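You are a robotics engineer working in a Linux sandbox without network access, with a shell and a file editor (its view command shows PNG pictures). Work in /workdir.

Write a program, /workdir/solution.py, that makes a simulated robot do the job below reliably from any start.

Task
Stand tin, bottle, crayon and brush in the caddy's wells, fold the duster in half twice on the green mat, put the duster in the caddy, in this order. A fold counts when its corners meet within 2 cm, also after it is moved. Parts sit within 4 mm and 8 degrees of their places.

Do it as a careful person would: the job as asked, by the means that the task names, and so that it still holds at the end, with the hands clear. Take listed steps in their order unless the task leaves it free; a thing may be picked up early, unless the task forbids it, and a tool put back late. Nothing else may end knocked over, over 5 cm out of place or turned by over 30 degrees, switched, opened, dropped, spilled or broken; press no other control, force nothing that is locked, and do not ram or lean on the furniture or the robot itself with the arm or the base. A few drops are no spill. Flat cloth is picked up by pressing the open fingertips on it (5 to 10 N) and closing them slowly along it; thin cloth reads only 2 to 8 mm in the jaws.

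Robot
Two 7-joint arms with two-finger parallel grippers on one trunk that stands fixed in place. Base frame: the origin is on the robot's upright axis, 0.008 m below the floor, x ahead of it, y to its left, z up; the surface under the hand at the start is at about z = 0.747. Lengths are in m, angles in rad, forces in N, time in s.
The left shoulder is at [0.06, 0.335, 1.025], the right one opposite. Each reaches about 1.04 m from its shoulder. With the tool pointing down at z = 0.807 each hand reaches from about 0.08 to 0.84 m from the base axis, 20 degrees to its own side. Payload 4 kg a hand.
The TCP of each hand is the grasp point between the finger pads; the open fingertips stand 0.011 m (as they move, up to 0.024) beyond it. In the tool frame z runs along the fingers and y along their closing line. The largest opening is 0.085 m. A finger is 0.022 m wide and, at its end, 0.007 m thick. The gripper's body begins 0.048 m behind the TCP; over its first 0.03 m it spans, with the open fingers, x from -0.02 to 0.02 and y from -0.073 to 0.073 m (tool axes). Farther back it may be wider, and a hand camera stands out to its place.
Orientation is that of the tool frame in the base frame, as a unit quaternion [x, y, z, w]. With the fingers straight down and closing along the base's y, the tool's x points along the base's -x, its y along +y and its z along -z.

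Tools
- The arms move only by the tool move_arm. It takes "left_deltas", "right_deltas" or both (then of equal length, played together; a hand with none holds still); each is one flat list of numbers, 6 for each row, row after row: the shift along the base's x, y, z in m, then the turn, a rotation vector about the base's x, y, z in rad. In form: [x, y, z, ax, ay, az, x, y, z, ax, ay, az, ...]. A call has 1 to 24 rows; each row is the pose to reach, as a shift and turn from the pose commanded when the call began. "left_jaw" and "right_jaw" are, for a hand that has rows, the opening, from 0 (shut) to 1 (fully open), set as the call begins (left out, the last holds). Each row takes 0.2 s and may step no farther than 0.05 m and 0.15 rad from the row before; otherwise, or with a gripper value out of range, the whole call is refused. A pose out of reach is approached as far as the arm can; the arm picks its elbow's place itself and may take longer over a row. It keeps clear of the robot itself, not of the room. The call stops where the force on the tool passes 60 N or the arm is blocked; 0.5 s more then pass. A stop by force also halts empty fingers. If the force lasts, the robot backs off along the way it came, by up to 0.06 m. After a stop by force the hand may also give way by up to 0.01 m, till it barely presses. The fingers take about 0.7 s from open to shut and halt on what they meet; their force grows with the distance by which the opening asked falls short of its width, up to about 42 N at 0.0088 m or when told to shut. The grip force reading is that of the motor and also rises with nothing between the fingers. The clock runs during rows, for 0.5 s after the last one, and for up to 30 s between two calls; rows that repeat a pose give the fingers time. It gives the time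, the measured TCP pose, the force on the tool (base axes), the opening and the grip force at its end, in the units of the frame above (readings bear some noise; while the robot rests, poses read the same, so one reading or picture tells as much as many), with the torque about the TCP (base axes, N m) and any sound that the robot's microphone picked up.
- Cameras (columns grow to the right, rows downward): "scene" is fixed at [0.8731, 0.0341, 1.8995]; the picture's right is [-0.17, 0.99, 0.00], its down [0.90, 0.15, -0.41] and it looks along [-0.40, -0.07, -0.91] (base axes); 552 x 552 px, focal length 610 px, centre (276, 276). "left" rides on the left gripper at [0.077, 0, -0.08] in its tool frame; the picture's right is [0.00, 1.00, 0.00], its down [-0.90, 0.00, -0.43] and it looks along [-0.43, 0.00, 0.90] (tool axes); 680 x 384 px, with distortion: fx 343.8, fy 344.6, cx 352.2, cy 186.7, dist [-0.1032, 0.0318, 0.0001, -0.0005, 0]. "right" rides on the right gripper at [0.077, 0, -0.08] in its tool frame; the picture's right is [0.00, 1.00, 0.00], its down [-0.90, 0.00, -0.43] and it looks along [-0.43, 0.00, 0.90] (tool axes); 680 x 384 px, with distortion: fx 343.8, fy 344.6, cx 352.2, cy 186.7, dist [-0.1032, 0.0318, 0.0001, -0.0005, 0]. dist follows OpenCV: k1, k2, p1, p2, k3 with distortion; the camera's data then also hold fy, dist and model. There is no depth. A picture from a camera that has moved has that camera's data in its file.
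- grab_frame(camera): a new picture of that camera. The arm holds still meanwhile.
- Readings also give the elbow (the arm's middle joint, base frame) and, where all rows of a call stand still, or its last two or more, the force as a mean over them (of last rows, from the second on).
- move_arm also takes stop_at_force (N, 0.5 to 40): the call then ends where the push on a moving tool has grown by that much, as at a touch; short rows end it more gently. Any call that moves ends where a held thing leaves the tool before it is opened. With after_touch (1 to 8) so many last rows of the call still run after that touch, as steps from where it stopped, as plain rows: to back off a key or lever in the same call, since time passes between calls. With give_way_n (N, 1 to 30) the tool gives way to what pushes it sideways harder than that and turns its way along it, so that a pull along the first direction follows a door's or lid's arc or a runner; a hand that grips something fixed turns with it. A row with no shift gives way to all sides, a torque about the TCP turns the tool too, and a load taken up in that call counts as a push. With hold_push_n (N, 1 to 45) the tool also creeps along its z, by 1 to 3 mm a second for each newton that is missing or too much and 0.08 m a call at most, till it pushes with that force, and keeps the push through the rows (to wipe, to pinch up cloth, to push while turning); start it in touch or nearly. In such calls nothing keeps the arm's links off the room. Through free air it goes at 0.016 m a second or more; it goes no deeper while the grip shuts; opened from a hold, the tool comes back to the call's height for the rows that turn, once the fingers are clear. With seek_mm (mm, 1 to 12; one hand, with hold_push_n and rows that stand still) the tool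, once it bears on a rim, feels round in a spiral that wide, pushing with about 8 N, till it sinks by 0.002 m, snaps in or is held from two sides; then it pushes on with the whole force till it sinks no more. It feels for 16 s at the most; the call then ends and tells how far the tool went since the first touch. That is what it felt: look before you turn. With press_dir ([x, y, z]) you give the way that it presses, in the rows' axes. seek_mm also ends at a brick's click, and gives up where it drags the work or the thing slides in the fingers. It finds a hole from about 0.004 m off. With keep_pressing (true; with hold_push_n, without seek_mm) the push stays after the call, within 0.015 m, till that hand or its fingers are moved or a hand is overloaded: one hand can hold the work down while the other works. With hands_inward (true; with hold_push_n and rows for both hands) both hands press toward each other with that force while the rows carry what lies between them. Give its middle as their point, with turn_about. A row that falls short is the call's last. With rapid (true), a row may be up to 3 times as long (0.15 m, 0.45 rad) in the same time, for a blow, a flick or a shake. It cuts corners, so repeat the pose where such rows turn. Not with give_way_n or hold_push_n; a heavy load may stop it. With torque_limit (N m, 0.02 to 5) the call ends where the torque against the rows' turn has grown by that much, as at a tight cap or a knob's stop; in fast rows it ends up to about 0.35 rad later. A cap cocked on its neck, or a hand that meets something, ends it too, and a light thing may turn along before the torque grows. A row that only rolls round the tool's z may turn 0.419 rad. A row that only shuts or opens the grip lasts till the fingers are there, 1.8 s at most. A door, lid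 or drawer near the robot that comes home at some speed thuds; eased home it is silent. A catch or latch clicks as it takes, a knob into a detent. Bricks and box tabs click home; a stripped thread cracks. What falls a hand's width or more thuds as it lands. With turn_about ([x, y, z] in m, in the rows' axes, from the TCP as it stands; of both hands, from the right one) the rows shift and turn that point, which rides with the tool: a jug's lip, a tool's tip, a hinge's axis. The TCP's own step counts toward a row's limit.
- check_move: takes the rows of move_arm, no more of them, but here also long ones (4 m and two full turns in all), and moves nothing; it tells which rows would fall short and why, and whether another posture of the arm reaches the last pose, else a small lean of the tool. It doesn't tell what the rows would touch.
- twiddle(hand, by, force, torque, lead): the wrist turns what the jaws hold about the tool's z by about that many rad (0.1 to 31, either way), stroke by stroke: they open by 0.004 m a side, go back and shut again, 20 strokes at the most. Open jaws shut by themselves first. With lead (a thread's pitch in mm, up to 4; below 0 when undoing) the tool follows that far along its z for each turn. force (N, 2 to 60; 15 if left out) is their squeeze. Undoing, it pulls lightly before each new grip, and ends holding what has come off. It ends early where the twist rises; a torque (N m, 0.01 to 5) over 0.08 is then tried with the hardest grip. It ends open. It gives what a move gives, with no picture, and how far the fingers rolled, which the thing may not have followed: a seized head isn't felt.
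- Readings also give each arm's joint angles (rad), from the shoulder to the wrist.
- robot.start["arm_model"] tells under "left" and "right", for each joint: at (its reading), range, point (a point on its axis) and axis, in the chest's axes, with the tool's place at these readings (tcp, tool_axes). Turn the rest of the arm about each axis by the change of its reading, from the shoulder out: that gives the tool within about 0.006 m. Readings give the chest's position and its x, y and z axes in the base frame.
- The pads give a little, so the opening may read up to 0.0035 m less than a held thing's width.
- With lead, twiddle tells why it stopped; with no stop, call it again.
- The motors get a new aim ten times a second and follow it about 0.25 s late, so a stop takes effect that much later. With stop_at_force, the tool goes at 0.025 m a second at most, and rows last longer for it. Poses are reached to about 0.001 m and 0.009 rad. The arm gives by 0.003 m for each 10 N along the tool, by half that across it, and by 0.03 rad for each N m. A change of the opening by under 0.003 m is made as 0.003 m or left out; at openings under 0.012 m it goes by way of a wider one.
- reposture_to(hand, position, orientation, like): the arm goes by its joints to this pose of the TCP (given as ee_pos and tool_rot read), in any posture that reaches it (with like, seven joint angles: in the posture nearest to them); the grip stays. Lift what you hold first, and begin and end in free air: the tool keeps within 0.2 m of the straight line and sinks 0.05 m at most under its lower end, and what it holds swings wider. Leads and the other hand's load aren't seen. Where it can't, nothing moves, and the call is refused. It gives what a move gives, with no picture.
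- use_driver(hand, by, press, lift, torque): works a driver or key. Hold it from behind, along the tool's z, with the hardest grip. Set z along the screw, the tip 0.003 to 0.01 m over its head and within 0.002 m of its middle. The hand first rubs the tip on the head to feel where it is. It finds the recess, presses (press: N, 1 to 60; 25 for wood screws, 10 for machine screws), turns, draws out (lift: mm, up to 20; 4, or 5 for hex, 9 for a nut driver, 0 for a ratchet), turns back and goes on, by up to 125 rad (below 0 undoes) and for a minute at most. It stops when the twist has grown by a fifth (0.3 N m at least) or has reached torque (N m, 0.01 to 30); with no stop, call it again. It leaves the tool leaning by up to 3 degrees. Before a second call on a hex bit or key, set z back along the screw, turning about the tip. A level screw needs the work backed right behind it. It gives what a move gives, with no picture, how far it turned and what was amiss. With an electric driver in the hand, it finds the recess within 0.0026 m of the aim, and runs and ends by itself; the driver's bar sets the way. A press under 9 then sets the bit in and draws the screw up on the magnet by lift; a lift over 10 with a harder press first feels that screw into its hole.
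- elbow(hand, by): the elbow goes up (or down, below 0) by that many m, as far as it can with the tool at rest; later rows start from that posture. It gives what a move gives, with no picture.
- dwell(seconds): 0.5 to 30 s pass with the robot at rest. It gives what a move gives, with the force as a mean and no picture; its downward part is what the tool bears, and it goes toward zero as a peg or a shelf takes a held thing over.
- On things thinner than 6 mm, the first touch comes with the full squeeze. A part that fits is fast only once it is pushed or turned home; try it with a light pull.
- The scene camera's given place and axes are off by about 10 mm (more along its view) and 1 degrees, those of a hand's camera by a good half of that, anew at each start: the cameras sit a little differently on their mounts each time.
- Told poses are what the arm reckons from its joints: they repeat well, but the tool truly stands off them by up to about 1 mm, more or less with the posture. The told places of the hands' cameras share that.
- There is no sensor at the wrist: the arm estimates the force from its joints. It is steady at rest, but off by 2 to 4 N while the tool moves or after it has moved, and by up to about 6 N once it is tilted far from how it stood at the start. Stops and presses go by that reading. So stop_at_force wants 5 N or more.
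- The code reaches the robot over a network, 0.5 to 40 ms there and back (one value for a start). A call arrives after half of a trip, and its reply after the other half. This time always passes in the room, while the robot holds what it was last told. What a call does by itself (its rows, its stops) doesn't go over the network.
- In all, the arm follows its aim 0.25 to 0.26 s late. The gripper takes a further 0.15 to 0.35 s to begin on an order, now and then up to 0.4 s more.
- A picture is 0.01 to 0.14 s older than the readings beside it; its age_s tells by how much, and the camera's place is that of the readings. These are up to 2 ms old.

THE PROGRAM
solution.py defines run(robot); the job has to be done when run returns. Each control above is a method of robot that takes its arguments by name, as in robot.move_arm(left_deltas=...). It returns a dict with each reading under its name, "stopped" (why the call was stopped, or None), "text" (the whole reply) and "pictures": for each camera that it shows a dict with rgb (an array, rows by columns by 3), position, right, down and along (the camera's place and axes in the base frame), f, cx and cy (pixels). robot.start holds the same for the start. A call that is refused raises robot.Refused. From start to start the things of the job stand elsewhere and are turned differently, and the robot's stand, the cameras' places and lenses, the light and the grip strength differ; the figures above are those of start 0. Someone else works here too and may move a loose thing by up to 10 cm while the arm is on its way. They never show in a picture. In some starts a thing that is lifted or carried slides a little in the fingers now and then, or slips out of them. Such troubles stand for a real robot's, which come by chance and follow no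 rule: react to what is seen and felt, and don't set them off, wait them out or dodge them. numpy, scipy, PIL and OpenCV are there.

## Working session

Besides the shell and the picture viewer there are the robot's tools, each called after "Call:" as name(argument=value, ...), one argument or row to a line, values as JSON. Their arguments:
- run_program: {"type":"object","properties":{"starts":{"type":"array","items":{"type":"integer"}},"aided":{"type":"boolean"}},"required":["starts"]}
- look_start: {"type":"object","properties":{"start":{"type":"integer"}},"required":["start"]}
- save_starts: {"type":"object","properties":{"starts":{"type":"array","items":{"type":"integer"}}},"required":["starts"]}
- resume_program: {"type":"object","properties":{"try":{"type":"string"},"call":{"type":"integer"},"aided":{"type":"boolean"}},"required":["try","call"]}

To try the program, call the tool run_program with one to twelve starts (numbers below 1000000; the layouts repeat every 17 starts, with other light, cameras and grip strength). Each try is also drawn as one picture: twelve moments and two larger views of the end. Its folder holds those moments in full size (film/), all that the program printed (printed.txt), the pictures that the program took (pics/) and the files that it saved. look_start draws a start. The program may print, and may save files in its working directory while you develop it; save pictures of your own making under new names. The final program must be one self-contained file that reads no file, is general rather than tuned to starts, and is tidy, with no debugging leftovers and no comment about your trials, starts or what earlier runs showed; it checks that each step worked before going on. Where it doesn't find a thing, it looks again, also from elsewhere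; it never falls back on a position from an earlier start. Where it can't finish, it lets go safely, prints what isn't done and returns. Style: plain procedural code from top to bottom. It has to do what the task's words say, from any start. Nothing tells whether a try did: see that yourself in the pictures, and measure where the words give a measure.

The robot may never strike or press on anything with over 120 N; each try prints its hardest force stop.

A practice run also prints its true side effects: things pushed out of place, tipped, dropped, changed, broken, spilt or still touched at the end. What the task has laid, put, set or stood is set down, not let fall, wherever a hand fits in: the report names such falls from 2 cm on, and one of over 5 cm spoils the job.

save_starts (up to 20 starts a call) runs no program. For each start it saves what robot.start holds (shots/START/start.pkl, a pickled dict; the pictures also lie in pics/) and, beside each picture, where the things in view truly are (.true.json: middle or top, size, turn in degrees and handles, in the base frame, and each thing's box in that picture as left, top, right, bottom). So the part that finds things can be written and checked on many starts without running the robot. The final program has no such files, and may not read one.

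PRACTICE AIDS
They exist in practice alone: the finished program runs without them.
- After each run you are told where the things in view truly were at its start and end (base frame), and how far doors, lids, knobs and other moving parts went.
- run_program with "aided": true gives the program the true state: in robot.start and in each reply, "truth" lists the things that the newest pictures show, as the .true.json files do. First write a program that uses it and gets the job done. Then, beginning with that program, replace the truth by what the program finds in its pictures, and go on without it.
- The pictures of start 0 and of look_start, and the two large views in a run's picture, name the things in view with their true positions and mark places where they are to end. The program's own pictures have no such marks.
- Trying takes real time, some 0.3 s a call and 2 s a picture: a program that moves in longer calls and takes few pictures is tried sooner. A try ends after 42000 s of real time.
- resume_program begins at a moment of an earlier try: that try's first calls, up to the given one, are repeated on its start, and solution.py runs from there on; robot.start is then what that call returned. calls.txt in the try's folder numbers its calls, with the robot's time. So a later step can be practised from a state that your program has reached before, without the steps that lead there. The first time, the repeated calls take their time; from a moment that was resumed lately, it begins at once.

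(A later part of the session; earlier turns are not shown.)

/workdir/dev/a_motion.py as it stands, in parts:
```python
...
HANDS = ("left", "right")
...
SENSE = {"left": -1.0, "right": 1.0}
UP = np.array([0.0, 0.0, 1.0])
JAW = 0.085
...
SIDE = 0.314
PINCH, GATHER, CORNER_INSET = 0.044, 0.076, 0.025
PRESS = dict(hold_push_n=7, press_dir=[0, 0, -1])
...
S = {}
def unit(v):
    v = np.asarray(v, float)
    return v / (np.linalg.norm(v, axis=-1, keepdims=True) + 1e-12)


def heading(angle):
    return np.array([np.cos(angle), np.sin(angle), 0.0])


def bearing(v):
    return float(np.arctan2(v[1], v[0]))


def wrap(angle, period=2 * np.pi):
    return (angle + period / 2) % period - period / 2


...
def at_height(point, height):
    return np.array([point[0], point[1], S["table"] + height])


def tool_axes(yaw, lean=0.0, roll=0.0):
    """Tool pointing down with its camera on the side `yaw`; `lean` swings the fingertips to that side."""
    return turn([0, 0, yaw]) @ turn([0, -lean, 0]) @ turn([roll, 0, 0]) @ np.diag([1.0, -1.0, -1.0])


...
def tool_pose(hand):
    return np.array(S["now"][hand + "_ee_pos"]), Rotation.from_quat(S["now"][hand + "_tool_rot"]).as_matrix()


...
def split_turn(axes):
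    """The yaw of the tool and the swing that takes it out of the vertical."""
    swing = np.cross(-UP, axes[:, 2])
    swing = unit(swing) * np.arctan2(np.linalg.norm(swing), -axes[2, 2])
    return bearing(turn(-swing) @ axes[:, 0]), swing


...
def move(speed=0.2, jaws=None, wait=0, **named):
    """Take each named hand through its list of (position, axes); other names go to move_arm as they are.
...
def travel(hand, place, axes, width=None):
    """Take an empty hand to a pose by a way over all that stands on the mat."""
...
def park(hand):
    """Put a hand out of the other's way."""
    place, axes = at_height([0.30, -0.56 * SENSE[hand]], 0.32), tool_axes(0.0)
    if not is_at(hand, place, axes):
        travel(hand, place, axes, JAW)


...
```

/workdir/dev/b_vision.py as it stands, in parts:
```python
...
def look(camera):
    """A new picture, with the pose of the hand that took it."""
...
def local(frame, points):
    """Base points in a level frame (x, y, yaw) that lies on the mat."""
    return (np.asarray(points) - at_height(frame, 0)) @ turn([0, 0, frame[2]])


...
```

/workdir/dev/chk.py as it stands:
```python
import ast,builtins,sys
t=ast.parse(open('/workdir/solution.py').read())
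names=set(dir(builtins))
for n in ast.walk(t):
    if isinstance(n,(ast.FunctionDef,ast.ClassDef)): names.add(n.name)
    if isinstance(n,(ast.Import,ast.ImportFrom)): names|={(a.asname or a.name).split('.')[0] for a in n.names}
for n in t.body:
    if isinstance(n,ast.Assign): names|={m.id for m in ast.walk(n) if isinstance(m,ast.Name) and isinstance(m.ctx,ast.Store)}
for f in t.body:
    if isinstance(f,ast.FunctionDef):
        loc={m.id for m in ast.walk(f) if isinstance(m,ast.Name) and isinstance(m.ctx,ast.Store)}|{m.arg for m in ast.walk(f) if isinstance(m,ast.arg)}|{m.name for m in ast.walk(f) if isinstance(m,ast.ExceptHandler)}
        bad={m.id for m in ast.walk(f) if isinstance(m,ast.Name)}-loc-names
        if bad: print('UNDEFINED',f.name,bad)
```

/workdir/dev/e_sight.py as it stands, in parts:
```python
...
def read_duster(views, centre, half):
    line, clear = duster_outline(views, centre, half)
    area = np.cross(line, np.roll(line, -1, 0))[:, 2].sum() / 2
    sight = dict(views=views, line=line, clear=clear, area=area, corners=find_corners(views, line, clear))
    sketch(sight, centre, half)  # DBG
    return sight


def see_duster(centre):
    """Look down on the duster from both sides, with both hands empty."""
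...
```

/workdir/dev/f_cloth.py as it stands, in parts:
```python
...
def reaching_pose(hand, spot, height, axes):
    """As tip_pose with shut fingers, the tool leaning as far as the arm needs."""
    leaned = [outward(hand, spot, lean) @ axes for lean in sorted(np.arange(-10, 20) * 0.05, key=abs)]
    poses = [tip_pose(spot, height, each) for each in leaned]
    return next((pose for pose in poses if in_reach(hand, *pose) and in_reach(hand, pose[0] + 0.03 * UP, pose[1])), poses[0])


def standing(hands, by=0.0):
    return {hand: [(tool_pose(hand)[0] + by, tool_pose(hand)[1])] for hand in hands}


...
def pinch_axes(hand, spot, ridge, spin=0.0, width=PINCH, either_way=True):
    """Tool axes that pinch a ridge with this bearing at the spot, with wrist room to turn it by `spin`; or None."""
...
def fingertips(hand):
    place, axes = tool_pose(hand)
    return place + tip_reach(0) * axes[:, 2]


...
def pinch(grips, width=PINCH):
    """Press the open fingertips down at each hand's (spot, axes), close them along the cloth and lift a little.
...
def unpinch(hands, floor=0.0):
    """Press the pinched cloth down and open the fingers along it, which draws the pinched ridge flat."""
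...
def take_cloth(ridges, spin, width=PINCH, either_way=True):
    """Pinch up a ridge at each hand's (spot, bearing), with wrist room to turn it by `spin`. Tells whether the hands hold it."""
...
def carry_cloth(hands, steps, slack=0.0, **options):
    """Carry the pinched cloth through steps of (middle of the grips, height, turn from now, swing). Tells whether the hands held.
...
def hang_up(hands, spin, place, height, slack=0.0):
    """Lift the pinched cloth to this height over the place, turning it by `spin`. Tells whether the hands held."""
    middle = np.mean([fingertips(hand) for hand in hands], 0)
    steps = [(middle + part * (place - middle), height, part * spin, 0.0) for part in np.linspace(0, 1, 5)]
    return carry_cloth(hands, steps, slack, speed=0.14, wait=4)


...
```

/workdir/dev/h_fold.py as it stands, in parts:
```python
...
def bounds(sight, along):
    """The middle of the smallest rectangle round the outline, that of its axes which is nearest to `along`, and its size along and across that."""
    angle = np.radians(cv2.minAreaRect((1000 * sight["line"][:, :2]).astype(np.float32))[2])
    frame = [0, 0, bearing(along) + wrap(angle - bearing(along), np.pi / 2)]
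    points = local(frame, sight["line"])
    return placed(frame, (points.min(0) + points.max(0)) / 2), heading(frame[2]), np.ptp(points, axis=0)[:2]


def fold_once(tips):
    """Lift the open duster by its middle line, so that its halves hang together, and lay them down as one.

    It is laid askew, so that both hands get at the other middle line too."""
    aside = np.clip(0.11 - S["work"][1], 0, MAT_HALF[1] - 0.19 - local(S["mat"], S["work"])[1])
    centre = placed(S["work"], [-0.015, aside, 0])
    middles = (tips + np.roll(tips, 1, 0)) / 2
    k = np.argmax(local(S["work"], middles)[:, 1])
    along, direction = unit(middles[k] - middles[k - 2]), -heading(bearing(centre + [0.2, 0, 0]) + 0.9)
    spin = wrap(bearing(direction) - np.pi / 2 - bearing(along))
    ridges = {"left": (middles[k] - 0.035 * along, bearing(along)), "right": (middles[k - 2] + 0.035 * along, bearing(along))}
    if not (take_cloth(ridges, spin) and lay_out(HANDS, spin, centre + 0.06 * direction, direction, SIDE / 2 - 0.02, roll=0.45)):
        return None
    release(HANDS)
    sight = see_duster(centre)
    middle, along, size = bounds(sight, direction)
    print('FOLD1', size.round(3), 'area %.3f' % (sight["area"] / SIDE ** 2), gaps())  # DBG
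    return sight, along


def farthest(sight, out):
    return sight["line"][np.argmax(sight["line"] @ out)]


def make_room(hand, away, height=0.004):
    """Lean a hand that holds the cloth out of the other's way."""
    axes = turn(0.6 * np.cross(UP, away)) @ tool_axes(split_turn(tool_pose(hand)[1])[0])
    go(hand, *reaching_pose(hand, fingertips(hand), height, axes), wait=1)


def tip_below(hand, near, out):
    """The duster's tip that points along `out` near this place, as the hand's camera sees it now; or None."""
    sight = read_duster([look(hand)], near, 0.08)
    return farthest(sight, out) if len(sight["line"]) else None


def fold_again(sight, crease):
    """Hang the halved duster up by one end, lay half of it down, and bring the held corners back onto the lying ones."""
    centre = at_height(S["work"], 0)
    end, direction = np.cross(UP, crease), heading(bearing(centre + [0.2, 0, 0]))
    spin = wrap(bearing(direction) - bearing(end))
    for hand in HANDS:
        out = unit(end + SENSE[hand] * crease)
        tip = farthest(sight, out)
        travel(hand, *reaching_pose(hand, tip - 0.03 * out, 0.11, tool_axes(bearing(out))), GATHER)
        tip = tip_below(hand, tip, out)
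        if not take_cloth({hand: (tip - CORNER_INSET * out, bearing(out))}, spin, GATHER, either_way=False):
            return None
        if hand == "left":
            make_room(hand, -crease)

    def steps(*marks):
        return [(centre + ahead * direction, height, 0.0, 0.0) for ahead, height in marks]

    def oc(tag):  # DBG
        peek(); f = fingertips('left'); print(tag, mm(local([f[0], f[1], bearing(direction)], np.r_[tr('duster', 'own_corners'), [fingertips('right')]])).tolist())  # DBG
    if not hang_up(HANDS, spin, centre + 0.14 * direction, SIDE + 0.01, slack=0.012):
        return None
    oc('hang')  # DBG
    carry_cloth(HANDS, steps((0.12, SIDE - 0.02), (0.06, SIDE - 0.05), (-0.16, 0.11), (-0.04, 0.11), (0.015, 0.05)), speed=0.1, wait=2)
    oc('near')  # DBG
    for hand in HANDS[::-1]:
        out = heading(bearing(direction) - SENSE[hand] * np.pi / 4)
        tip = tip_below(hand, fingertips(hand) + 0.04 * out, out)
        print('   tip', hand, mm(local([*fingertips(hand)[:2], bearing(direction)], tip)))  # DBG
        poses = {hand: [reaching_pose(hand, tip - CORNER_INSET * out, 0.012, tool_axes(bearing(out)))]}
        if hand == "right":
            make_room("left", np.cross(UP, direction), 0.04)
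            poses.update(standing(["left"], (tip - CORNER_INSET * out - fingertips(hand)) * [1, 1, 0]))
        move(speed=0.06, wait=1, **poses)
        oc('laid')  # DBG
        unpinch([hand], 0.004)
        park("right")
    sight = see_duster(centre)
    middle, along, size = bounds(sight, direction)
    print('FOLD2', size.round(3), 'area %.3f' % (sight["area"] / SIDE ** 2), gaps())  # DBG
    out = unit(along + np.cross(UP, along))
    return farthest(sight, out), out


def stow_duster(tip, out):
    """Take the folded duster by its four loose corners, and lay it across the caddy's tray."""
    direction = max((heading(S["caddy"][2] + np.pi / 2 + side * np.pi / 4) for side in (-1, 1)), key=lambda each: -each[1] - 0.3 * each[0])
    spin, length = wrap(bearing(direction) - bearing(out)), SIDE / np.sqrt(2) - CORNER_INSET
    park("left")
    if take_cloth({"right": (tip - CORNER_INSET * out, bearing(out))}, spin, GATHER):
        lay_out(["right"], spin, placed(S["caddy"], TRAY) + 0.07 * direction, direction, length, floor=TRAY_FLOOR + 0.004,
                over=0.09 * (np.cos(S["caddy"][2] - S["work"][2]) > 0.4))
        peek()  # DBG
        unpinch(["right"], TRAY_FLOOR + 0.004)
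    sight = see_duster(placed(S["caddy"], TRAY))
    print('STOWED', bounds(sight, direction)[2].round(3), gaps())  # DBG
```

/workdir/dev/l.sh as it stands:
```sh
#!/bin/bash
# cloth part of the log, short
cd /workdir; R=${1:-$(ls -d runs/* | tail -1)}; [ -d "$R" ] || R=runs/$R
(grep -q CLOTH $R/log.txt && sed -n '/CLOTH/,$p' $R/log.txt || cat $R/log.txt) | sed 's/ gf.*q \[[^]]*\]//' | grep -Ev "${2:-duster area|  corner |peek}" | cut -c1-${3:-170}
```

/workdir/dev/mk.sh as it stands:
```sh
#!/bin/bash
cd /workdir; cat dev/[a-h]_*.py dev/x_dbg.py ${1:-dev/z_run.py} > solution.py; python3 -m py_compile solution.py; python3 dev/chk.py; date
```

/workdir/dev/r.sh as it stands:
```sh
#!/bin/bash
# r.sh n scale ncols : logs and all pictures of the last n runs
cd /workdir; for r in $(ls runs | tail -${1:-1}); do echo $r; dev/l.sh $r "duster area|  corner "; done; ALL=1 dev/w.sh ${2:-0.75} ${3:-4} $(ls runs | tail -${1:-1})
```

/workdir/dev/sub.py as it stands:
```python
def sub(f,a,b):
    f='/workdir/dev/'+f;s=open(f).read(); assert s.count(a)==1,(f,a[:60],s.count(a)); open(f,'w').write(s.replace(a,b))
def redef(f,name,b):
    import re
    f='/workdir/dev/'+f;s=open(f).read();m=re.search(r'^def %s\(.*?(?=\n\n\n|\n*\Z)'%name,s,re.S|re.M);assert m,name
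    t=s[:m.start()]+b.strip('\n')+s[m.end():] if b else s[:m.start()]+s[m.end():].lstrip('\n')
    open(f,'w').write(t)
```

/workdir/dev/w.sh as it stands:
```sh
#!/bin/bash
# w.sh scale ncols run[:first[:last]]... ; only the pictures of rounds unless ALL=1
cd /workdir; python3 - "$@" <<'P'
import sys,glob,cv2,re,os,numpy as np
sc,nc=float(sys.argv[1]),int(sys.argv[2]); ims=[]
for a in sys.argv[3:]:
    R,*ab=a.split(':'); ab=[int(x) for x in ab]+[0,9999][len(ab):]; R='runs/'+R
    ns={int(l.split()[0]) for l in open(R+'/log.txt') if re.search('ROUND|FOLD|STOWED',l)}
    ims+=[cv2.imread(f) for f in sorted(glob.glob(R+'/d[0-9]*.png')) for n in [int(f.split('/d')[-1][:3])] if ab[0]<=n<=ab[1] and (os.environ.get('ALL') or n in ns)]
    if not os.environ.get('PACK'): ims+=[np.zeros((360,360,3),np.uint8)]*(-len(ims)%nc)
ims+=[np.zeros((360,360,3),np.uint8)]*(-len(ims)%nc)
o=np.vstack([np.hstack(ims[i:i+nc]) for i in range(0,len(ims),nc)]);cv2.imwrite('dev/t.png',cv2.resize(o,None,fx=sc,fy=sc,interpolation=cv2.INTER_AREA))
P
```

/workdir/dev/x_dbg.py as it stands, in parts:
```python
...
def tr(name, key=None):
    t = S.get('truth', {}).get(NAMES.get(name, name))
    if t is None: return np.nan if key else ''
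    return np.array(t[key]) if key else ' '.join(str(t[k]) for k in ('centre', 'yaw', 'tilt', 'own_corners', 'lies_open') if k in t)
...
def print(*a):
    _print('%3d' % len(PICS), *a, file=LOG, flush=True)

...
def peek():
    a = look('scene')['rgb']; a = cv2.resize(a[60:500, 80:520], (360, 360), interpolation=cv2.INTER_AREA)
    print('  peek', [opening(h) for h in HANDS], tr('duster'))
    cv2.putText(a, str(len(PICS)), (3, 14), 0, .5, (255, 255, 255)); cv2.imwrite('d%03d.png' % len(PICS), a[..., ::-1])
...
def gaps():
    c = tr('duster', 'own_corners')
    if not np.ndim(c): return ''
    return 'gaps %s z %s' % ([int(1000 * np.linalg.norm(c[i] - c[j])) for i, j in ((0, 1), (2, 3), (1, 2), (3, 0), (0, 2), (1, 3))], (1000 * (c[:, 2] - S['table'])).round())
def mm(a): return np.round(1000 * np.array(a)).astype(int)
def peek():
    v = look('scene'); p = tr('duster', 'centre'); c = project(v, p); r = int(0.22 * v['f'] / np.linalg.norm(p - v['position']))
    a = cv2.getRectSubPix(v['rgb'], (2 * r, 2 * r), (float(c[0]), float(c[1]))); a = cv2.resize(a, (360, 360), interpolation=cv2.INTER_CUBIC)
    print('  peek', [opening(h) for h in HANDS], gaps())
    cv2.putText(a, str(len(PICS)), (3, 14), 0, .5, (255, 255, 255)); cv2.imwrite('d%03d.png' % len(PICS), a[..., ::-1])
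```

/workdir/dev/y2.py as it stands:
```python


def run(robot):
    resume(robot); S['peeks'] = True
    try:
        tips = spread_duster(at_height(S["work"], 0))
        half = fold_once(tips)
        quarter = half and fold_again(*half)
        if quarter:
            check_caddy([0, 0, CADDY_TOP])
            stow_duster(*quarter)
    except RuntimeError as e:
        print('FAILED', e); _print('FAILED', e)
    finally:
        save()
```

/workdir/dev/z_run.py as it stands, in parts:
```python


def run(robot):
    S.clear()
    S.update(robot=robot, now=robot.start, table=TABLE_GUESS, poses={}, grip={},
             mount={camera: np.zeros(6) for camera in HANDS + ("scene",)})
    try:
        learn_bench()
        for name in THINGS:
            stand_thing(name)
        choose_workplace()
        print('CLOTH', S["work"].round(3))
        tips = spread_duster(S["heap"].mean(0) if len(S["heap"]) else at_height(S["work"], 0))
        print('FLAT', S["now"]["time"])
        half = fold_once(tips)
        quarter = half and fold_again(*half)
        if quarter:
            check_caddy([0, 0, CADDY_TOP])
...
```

View /workdir/dev/t.png

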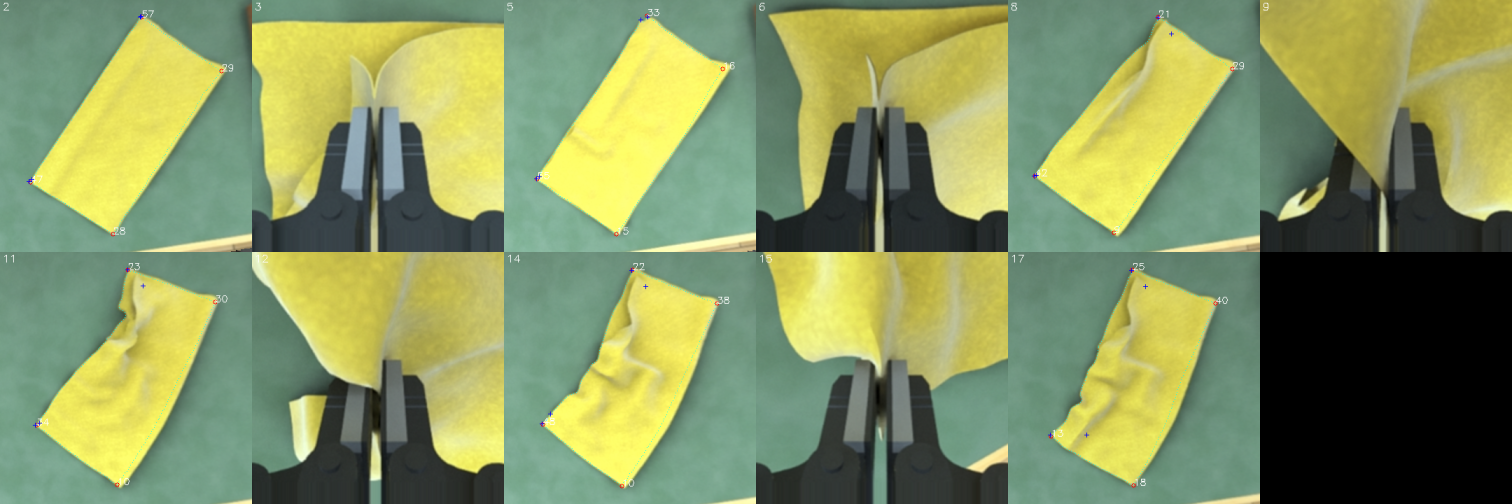

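```bash
cd /workdir && python3 - <<'E'
import sys; sys.path.insert(0,'dev')
from sub import *
sub('a_motion.py','PINCH, GATHER, CORNER_INSET = 0.044, 0.076, 0.025','PINCH = 0.044')
redef('f_cloth.py','release','''
def release(hands, stroke=np.zeros(3)):
    """Open the fingers a little, stroke the ridge that they held down along `stroke`, and lift them off the cloth."""
    move(jaws=dict.fromkeys(hands, 0.03), wait=4, **standing(hands))
    move(speed=0.08, **{hand: [reaching_pose(hand, fingertips(hand) + part * stroke, height, tool_axes(split_turn(tool_pose(hand)[1])[0]))
                               for part, height in ((0.3, 0.006), (1, 0.006), (1, 0.05))] for hand in hands})
''')
sub('h_fold.py','''    release(HANDS)
    sight = see_duster(centre)
    middle, along, size = bounds(sight, direction)
    print('FOLD1\'''','''    release(HANDS, 0.045 * direction)
    sight = see_duster(centre)
    middle, along, size = bounds(sight, direction)
    print('FOLD1\'''')
redef('h_fold.py','tip_below','''
def gather_corner(hand, tip, out, deepest, spin, either_way=False):
    """Take all layers of the corner that points along `out`, with the fingers starting on the bare mat beside it.

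    Gives how far behind the tip they hold it, or None."""
    axes = pinch_axes(hand, tip - deepest * out, bearing(out), spin, JAW, either_way)
    if axes is None or not travel(hand, *reaching_pose(hand, tip - deepest * out - 0.015 * axes[:, 0], 0.11, axes), JAW):
        return None
    line = read_duster([look(hand)], tip, 0.09)["line"]
    depths, across = (line @ out).max(initial=0) - line @ out, line @ np.cross(UP, out)
    for inset in np.arange(deepest, 0.008, -0.001) if len(line) else []:
        swept = across[depths < inset + 0.012]
        if np.ptp(swept) < JAW - 0.005:
            spot = ((line @ out).max() - inset) * out + (swept.max() + swept.min()) / 2 * np.cross(UP, out)
            print('   gather', round(inset, 3), round(np.ptp(swept), 3))  # DBG
            return inset if pinch({hand: (spot, axes)}, np.clip(np.ptp(swept) + 0.01, 0.062, JAW)) else None
    return None
''')
redef('h_fold.py','fold_again','''
def fold_again(sight, crease):
    """Hang the halved duster up by one end, lay half of it down, and bring the held corners back onto the lying ones."""
    centre = at_height(S["work"], 0)
    end, direction = np.cross(UP, crease), heading(bearing(centre + [0.2, 0, 0]))
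    spin, insets = wrap(bearing(direction) - bearing(end)), {"left": 0.021, "right": 0.012}
    for hand in HANDS:
        out = unit(end + SENSE[hand] * crease)
        insets[hand] = gather_corner(hand, farthest(sight, out), out, insets[hand], spin)
        if not insets[hand]:
            return None
        if hand == "left":
            make_room(hand, -crease)

    def steps(*marks):
        return [(centre + ahead * direction, height, 0.0, 0.0) for ahead, height in marks]

    def oc(tag):  # DBG
        peek(); f = fingertips('left'); print(tag, mm(local([f[0], f[1], bearing(direction)], np.r_[tr('duster', 'own_corners'), [fingertips('right')]])).tolist())  # DBG
    span = SIDE / 2 - np.sqrt(2) * sum(insets.values()) - 0.015
    if not hang_up(HANDS, spin, centre + 0.17 * direction, SIDE - 0.01, slack=np.linalg.norm((fingertips("left") - fingertips("right"))[:2]) - span):
        return None
    oc('hang')  # DBG
    carry_cloth(HANDS, steps((0.15, SIDE - 0.04), (0.09, SIDE - 0.07), (-0.13, 0.10)), speed=0.1, wait=2)
    oc('turn')  # DBG
    carry_cloth(HANDS, steps((-0.05, 0.10), (-0.02, 0.07)), speed=0.1, wait=2)
    oc('near')  # DBG
    for hand in HANDS:
        out = heading(bearing(direction) - SENSE[hand] * np.pi / 4)
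        tip = farthest(read_duster([look(hand)], fingertips(hand) + 0.05 * out, 0.09), out)
        print('   tip', hand, mm(local([*fingertips(hand)[:2], bearing(direction)], tip)))  # DBG
        poses = {hand: [reaching_pose(hand, tip - insets[hand] * out, 0.012, tool_axes(bearing(out)))]}
        if hand == "left":
            make_room("right", np.cross(direction, UP), 0.07)
            poses.update(standing(["right"], (tip - insets[hand] * out - fingertips(hand) - 0.02 * direction) * [1, 1, 0] - 0.035 * UP + 0.006 * np.cross(UP, direction)))
        move(speed=0.06, wait=1, **poses)
        unpinch([hand], 0.004)
        park("left")
        oc('laid')  # DBG
    sight = see_duster(centre)
    middle, along, size = bounds(sight, direction)
    print('FOLD2', size.round(3), 'area %.3f' % (sight["area"] / SIDE ** 2), gaps())  # DBG
    out = unit(along + np.cross(UP, along))
    return farthest(sight, out), out
''')
sub('h_fold.py','SIDE / np.sqrt(2) - CORNER_INSET','SIDE / np.sqrt(2) - 0.035')
sub('h_fold.py','take_cloth({"right": (tip - CORNER_INSET * out, bearing(out))}, spin, GATHER)','gather_corner("right", tip, out, 0.032, spin, True)')
E
dev/mk.sh dev/y2.py; sed -i "s/; S\['peeks'\] = True//" dev/y2.py
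```

```text
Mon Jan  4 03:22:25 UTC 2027
```

Call:
resume_program(
  try="031_start2",
  call=194,
  aided=true,
)

```text
start 2: the program crashed; ended at 402 s after 21 calls; force stops 0; side effects: none; picture: runs/044_start2/film.png
truly, at the start (base frame, m): caddy middle [0.625, -0.274, 0.75], turned -80.0 degrees; wax tin middle [0.49, -0.112, 0.752], turned 163.0 degrees; oil bottle middle [0.617, -0.022, 0.777], turned 168.0 degrees; filler crayon middle [0.589, -0.128, 0.77], turned 173.0 degrees; buffing brush middle [0.561, 0.058, 0.754], turned 101.0 degrees; duster middle [0.52, 0.252, 0.756], its own corners [[0.632, 0.278, 0.738], [0.528, 0.262, 0.738], [0.391, 0.161, 0.738], [0.537, 0.309, 0.74]], 26% lying open; green mat top [0.706, 0.01, 0.737], turned 99.0 degrees; caddy top [0.592, -0.279, 0.742], turned 100.0 degrees; drawer pull middle [0.526, -0.569, 0.758], turned -81.0 degrees; short divider middle [0.719, -0.509, 0.753], turned -81.0 degrees
truly, at the end (base frame, m): caddy middle [0.625, -0.274, 0.75], turned -80.0 degrees; wax tin middle [0.725, -0.176, 0.764], turned 146.0 degrees; oil bottle middle [0.735, -0.236, 0.789], turned -166.0 degrees; filler crayon middle [0.744, -0.289, 0.782], turned 51.0 degrees; buffing brush middle [0.753, -0.344, 0.766], turned 10.0 degrees; duster middle [0.54, 0.111, 0.739], its own corners [[0.439, 0.257, 0.739], [0.442, 0.254, 0.738], [0.713, 0.095, 0.738], [0.712, 0.098, 0.738]], 52% lying open; green mat top [0.706, 0.01, 0.737], turned 99.0 degrees; caddy top [0.593, -0.28, 0.742], turned 100.0 degrees
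Traceback (most recent call last):
  File "solution.py", line 1795, in run
    quarter = half and fold_again(*half)
                       ~~~~~~~~~~^^^^^^^
  File "solution.py", line 1663, in fold_again
    insets[hand] = gather_corner(hand, farthest(sight, out), out, insets[hand], spin)
                   ~~~~~~~~~~~~~^^^^^^^^^^^^^^^^^^^^^^^^^^^^^^^^^^^^^^^^^^^^^^^^^^^^^
  File "solution.py", line 1652, in gather_corner
    return inset if pinch({hand: (spot, axes)}, np.clip(np.ptp(swept) + 0.01, 0.062, JAW)) else None
                    ~~~~~^^^^^^^^^^^^^^^^^^^^^^^^^^^^^^^^^^^^^^^^^^^^^^^^^^^^^^^^^^^^^^^^^
  File "solution.py", line 1313, in pinch
    for step in [width] + list(np.arange(width - 0.008, 0.012, -0.008)) * (width > 0.06) + [0.0]:
                          ~~~~~~~~~~~~~~~~~~~~~~~~~~~~~~~~~~~~~~~~~~~~~~^~~~~~~~~~~~~~~~
TypeError: can't multiply sequence by non-int of type 'numpy.bool'
```

```bash
cd /workdir && dev/r.sh 1 0.7 6 | grep -v peek
```

```text
044_start2
  2 ROUND 0 364.4 area 0.98 1111 h [0 4 4 0] depth [5 7 5 7] [312 315 314 311] [445 441]
  2    pinched {'left': ([0.551, 0.153], 0.0021), 'right': ([0.585, -0.088], 0.0021)}
  4 FOLD1 [0.158 0.318] area 0.499 gaps [4, 3, 314, 315, 318, 311] z [2. 1. 1. 1.]
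  5    gather 0.021 0.068
```

View /workdir/dev/t.png

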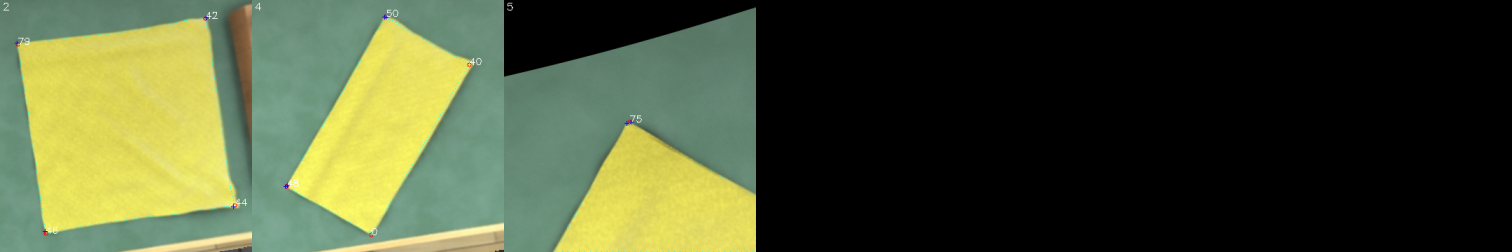

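```bash
cd /workdir && sed -i 's/ \* (width > 0.06) + \[0.0\]/ * int(width > 0.06) + [0.0]/' dev/f_cloth.py && dev/mk.sh dev/y2.py
```

```text
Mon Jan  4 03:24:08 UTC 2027
```

Call:
resume_program(
  try="031_start2",
  call=194,
  aided=true,
)

```text
start 2: the program ran to its end; ended at 520 s after 104 calls; force stops 0; side effects: none; picture: runs/045_start2/film.png
truly, at the start (base frame, m): caddy middle [0.625, -0.274, 0.75], turned -80.0 degrees; wax tin middle [0.49, -0.112, 0.752], turned 163.0 degrees; oil bottle middle [0.617, -0.022, 0.777], turned 168.0 degrees; filler crayon middle [0.589, -0.128, 0.77], turned 173.0 degrees; buffing brush middle [0.561, 0.058, 0.754], turned 101.0 degrees; duster middle [0.52, 0.252, 0.756], its own corners [[0.632, 0.278, 0.738], [0.528, 0.262, 0.738], [0.391, 0.161, 0.738], [0.537, 0.309, 0.74]], 26% lying open; green mat top [0.706, 0.01, 0.737], turned 99.0 degrees; caddy top [0.592, -0.279, 0.742], turned 100.0 degrees; drawer pull middle [0.526, -0.569, 0.758], turned -81.0 degrees; short divider middle [0.719, -0.509, 0.753], turned -81.0 degrees
truly, at the end (base frame, m): caddy middle [0.625, -0.274, 0.75], turned -80.0 degrees; wax tin middle [0.725, -0.176, 0.764], turned 146.0 degrees; oil bottle middle [0.735, -0.236, 0.789], turned -166.0 degrees; filler crayon middle [0.744, -0.289, 0.782], turned 51.0 degrees; buffing brush middle [0.753, -0.344, 0.766], turned 10.0 degrees; duster middle [0.582, -0.279, 0.754], its own corners [[0.665, -0.336, 0.754], [0.654, -0.338, 0.75], [0.67, -0.33, 0.75], [0.668, -0.336, 0.755]], 21% lying open; green mat top [0.706, 0.01, 0.737], turned 99.0 degrees; caddy top [0.593, -0.28, 0.742], turned 100.0 degrees; short divider middle [0.719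, -0.509, 0.753], turned -81.0 degrees; drawer pull middle [0.526, -0.569, 0.758], turned -81.0 degrees; long divider middle [0.604, -0.583, 0.753], turned -81.0 degrees; short divider middle [0.726, -0.551, 0.753], turned -81.0 degrees; drawer side middle [0.732, -0.593, 0.765], turned -81.0 degrees; drawer pull middle [0.535, -0.628, 0.758], turned -81.0 degrees; drawer side middle [0.739, -0.638, 0.765], turned -81.0 degrees
```

```bash
cd /workdir && dev/r.sh 1 0.7 6 | grep -v peek
```

```text
045_start2
  2 ROUND 0 364.4 area 0.98 1111 h [0 4 4 0] depth [5 7 5 7] [312 315 314 311] [445 441]
  2    pinched {'left': ([0.551, 0.153], 0.0021), 'right': ([0.585, -0.088], 0.0021)}
  4 FOLD1 [0.158 0.32 ] area 0.500 gaps [5, 5, 314, 315, 320, 309] z [2. 1. 1. 1.]
  5    gather 0.021 0.068
  5    pinched {'left': ([0.691, 0.089], 0.0033)}
  6    gather 0.012 0.056
  6    pinched {'right': ([0.638, -0.006], 0.0024)}
  7 hang [[-24, 65, 50], [-21, 63, 51], [12, 15, 318], [8, 11, 313], [5, -96, 308]]
  8 turn [[178, 60, 1], [185, 49, 4], [13, 14, 112], [9, 10, 108], [5, -95, 104]]
  9 near [[68, 60, 1], [76, 50, 4], [13, 14, 82], [9, 10, 78], [5, -95, 74]]
 10    tip left [50 56  1]
 11 laid [[270, -415, 1], [277, -425, 4], [254, -419, 6], [249, -422, 4], [223, -523, 42]]
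 12    tip right [ 57 -45   1]
 13 laid [[270, -415, 1], [277, -424, 3], [258, -414, 2], [256, -415, 3], [271, -559, 40]]
 15 FOLD2 [0.165 0.16 ] area 0.256 gaps [12, 2, 21, 14, 12, 23] z [1. 3. 2. 3.]
 17    gather 0.022 0.079
 17    pinched {'right': ([0.587, 0.144], 0.0045)}
 20 STOWED [0.137 0.16 ] gaps [11, 8, 17, 3, 8, 15] z [17. 13. 13. 18.]
```

View /workdir/dev/t.png

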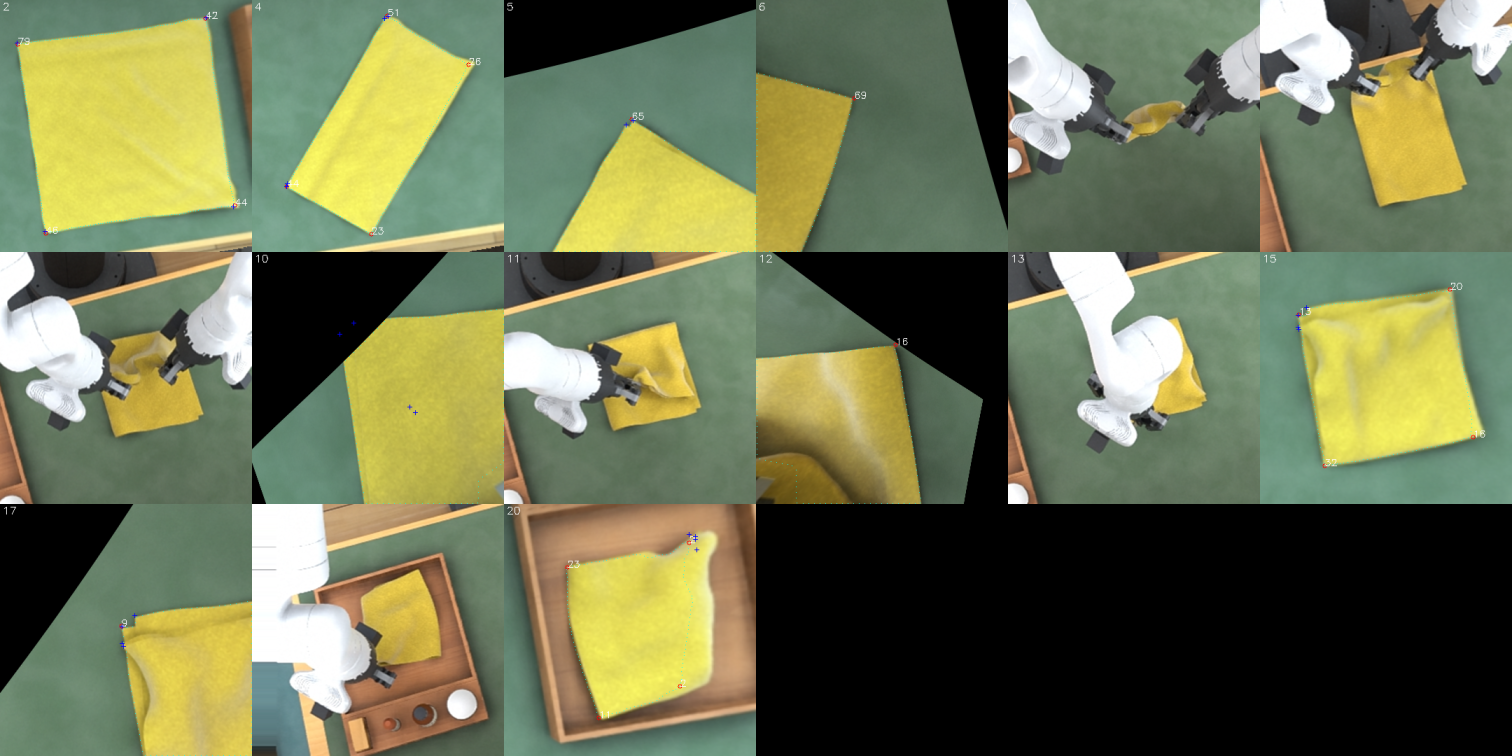

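```bash
cd /workdir && dev/l.sh 031_start12 "duster area|  corner |peek|pinched" 110 | head -32; PACK=1 dev/w.sh 0.55 8 031_start12:0:72 031_start13:0:70
```

```text
 36 CLOTH [0.49  0.268 0.135]
 38 ROUND 0 197.0 area 0.24 0010 h [35 14  0 38] depth [ 5 26  5 22] [ 37 263 103 250] [270 258]
 38    hem []
 41    kite [397  37  50  38]
 43 ROUND 1 275.4 area 0.47 0000 h [0 2 2 1] depth [  5 121 118   6] [423 105 349  19] [418 358]
 43    hem [(0.32, [[0.6, 0.43], [0.5, 0.29]])]
 45 ROUND 2 314.1 area 0.84 1101 h [0 5 7 0] depth [ 9  5 11  9] [274 299 244 303] [388 405]
 47 ROUND 3 333.1 area 0.88 1100 h [0 4 0 3] depth [ 7  5 10 14] [283 303 256 296] [420 384]
 47    untuck right [0.638 0.139 0.744] 0.015
 49 ROUND 4 355.7 area 0.92 1101 h [0 5 4 0] depth [ 7  5 12  7] [310 303 254 316] [418 417]
 49    untuck right [0.38  0.077 0.744] 0.015
 51 ROUND 5 376.9 area 0.93 1101 h [0 5 6 0] depth [ 7  5 14  7] [308 300 258 316] [419 416]
 51    hem [(0.48, [[0.65, 0.12], [0.59, 0.38]])]
 53 ROUND 6 413.3 area 0.91 1101 h [ 0  5 11  0] depth [ 6  5 22  7] [309 296 259 303] [408 417]
 53    untuck right [0.37  0.124 0.744] 0.022
 55 ROUND 7 435.2 area 0.95 1101 h [0 4 7 0] depth [ 7  5 23  7] [308 298 261 315] [414 421]
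 55    untuck right [0.365 0.117 0.744] 0.023
 57 ROUND 8 457.5 area 0.95 1101 h [0 4 5 0] depth [ 7  5 24  5] [308 297 261 316] [414 421]
 57    hem [(0.49, [[0.6, 0.4], [0.35, 0.36]])]
 59 ROUND 9 491.0 area 0.90 1101 h [0 4 9 0] depth [ 7  5 25  7] [304 298 259 306] [406 418]
 59    untuck right [0.373 0.124 0.744] 0.025
 61 ROUND 10 513.4 area 0.91 1101 h [0 4 5 0] depth [ 6  5 34  7] [299 298 261 315] [409 420]
 61    untuck right [0.376 0.113 0.744] 0.034
 63 ROUND 11 536.1 area 0.94 1101 h [0 5 6 0] depth [ 7  5 35  6] [301 298 262 314] [409 421]
 63    hem [(0.49, [[0.6, 0.4], [0.35, 0.36]])]
 65 ROUND 12 576.4 area 0.88 1101 h [0 0 5 0] depth [ 7  6 28  6] [310 307 294 255] [393 429]
 65    untuck right [0.407 0.094 0.744] 0.028
 67 ROUND 13 598.6 area 0.89 1101 h [0 0 4 0] depth [ 6  6 26  6] [309 308 299 259] [397 432]
 67    untuck right [0.405 0.091 0.744] 0.026
 69 ROUND 14 620.9 area 0.91 1101 h [0 0 3 0] depth [ 7  5 26  6] [308 308 304 264] [403 433]
 69    hem [(0.53, [[0.6, 0.39], [0.35, 0.34]])]
 71 ROUND 15 654.7 area 0.92 1101 h [0 0 9 0] depth [ 7  6 38  7] [305 301 262 306] [399 430]
```

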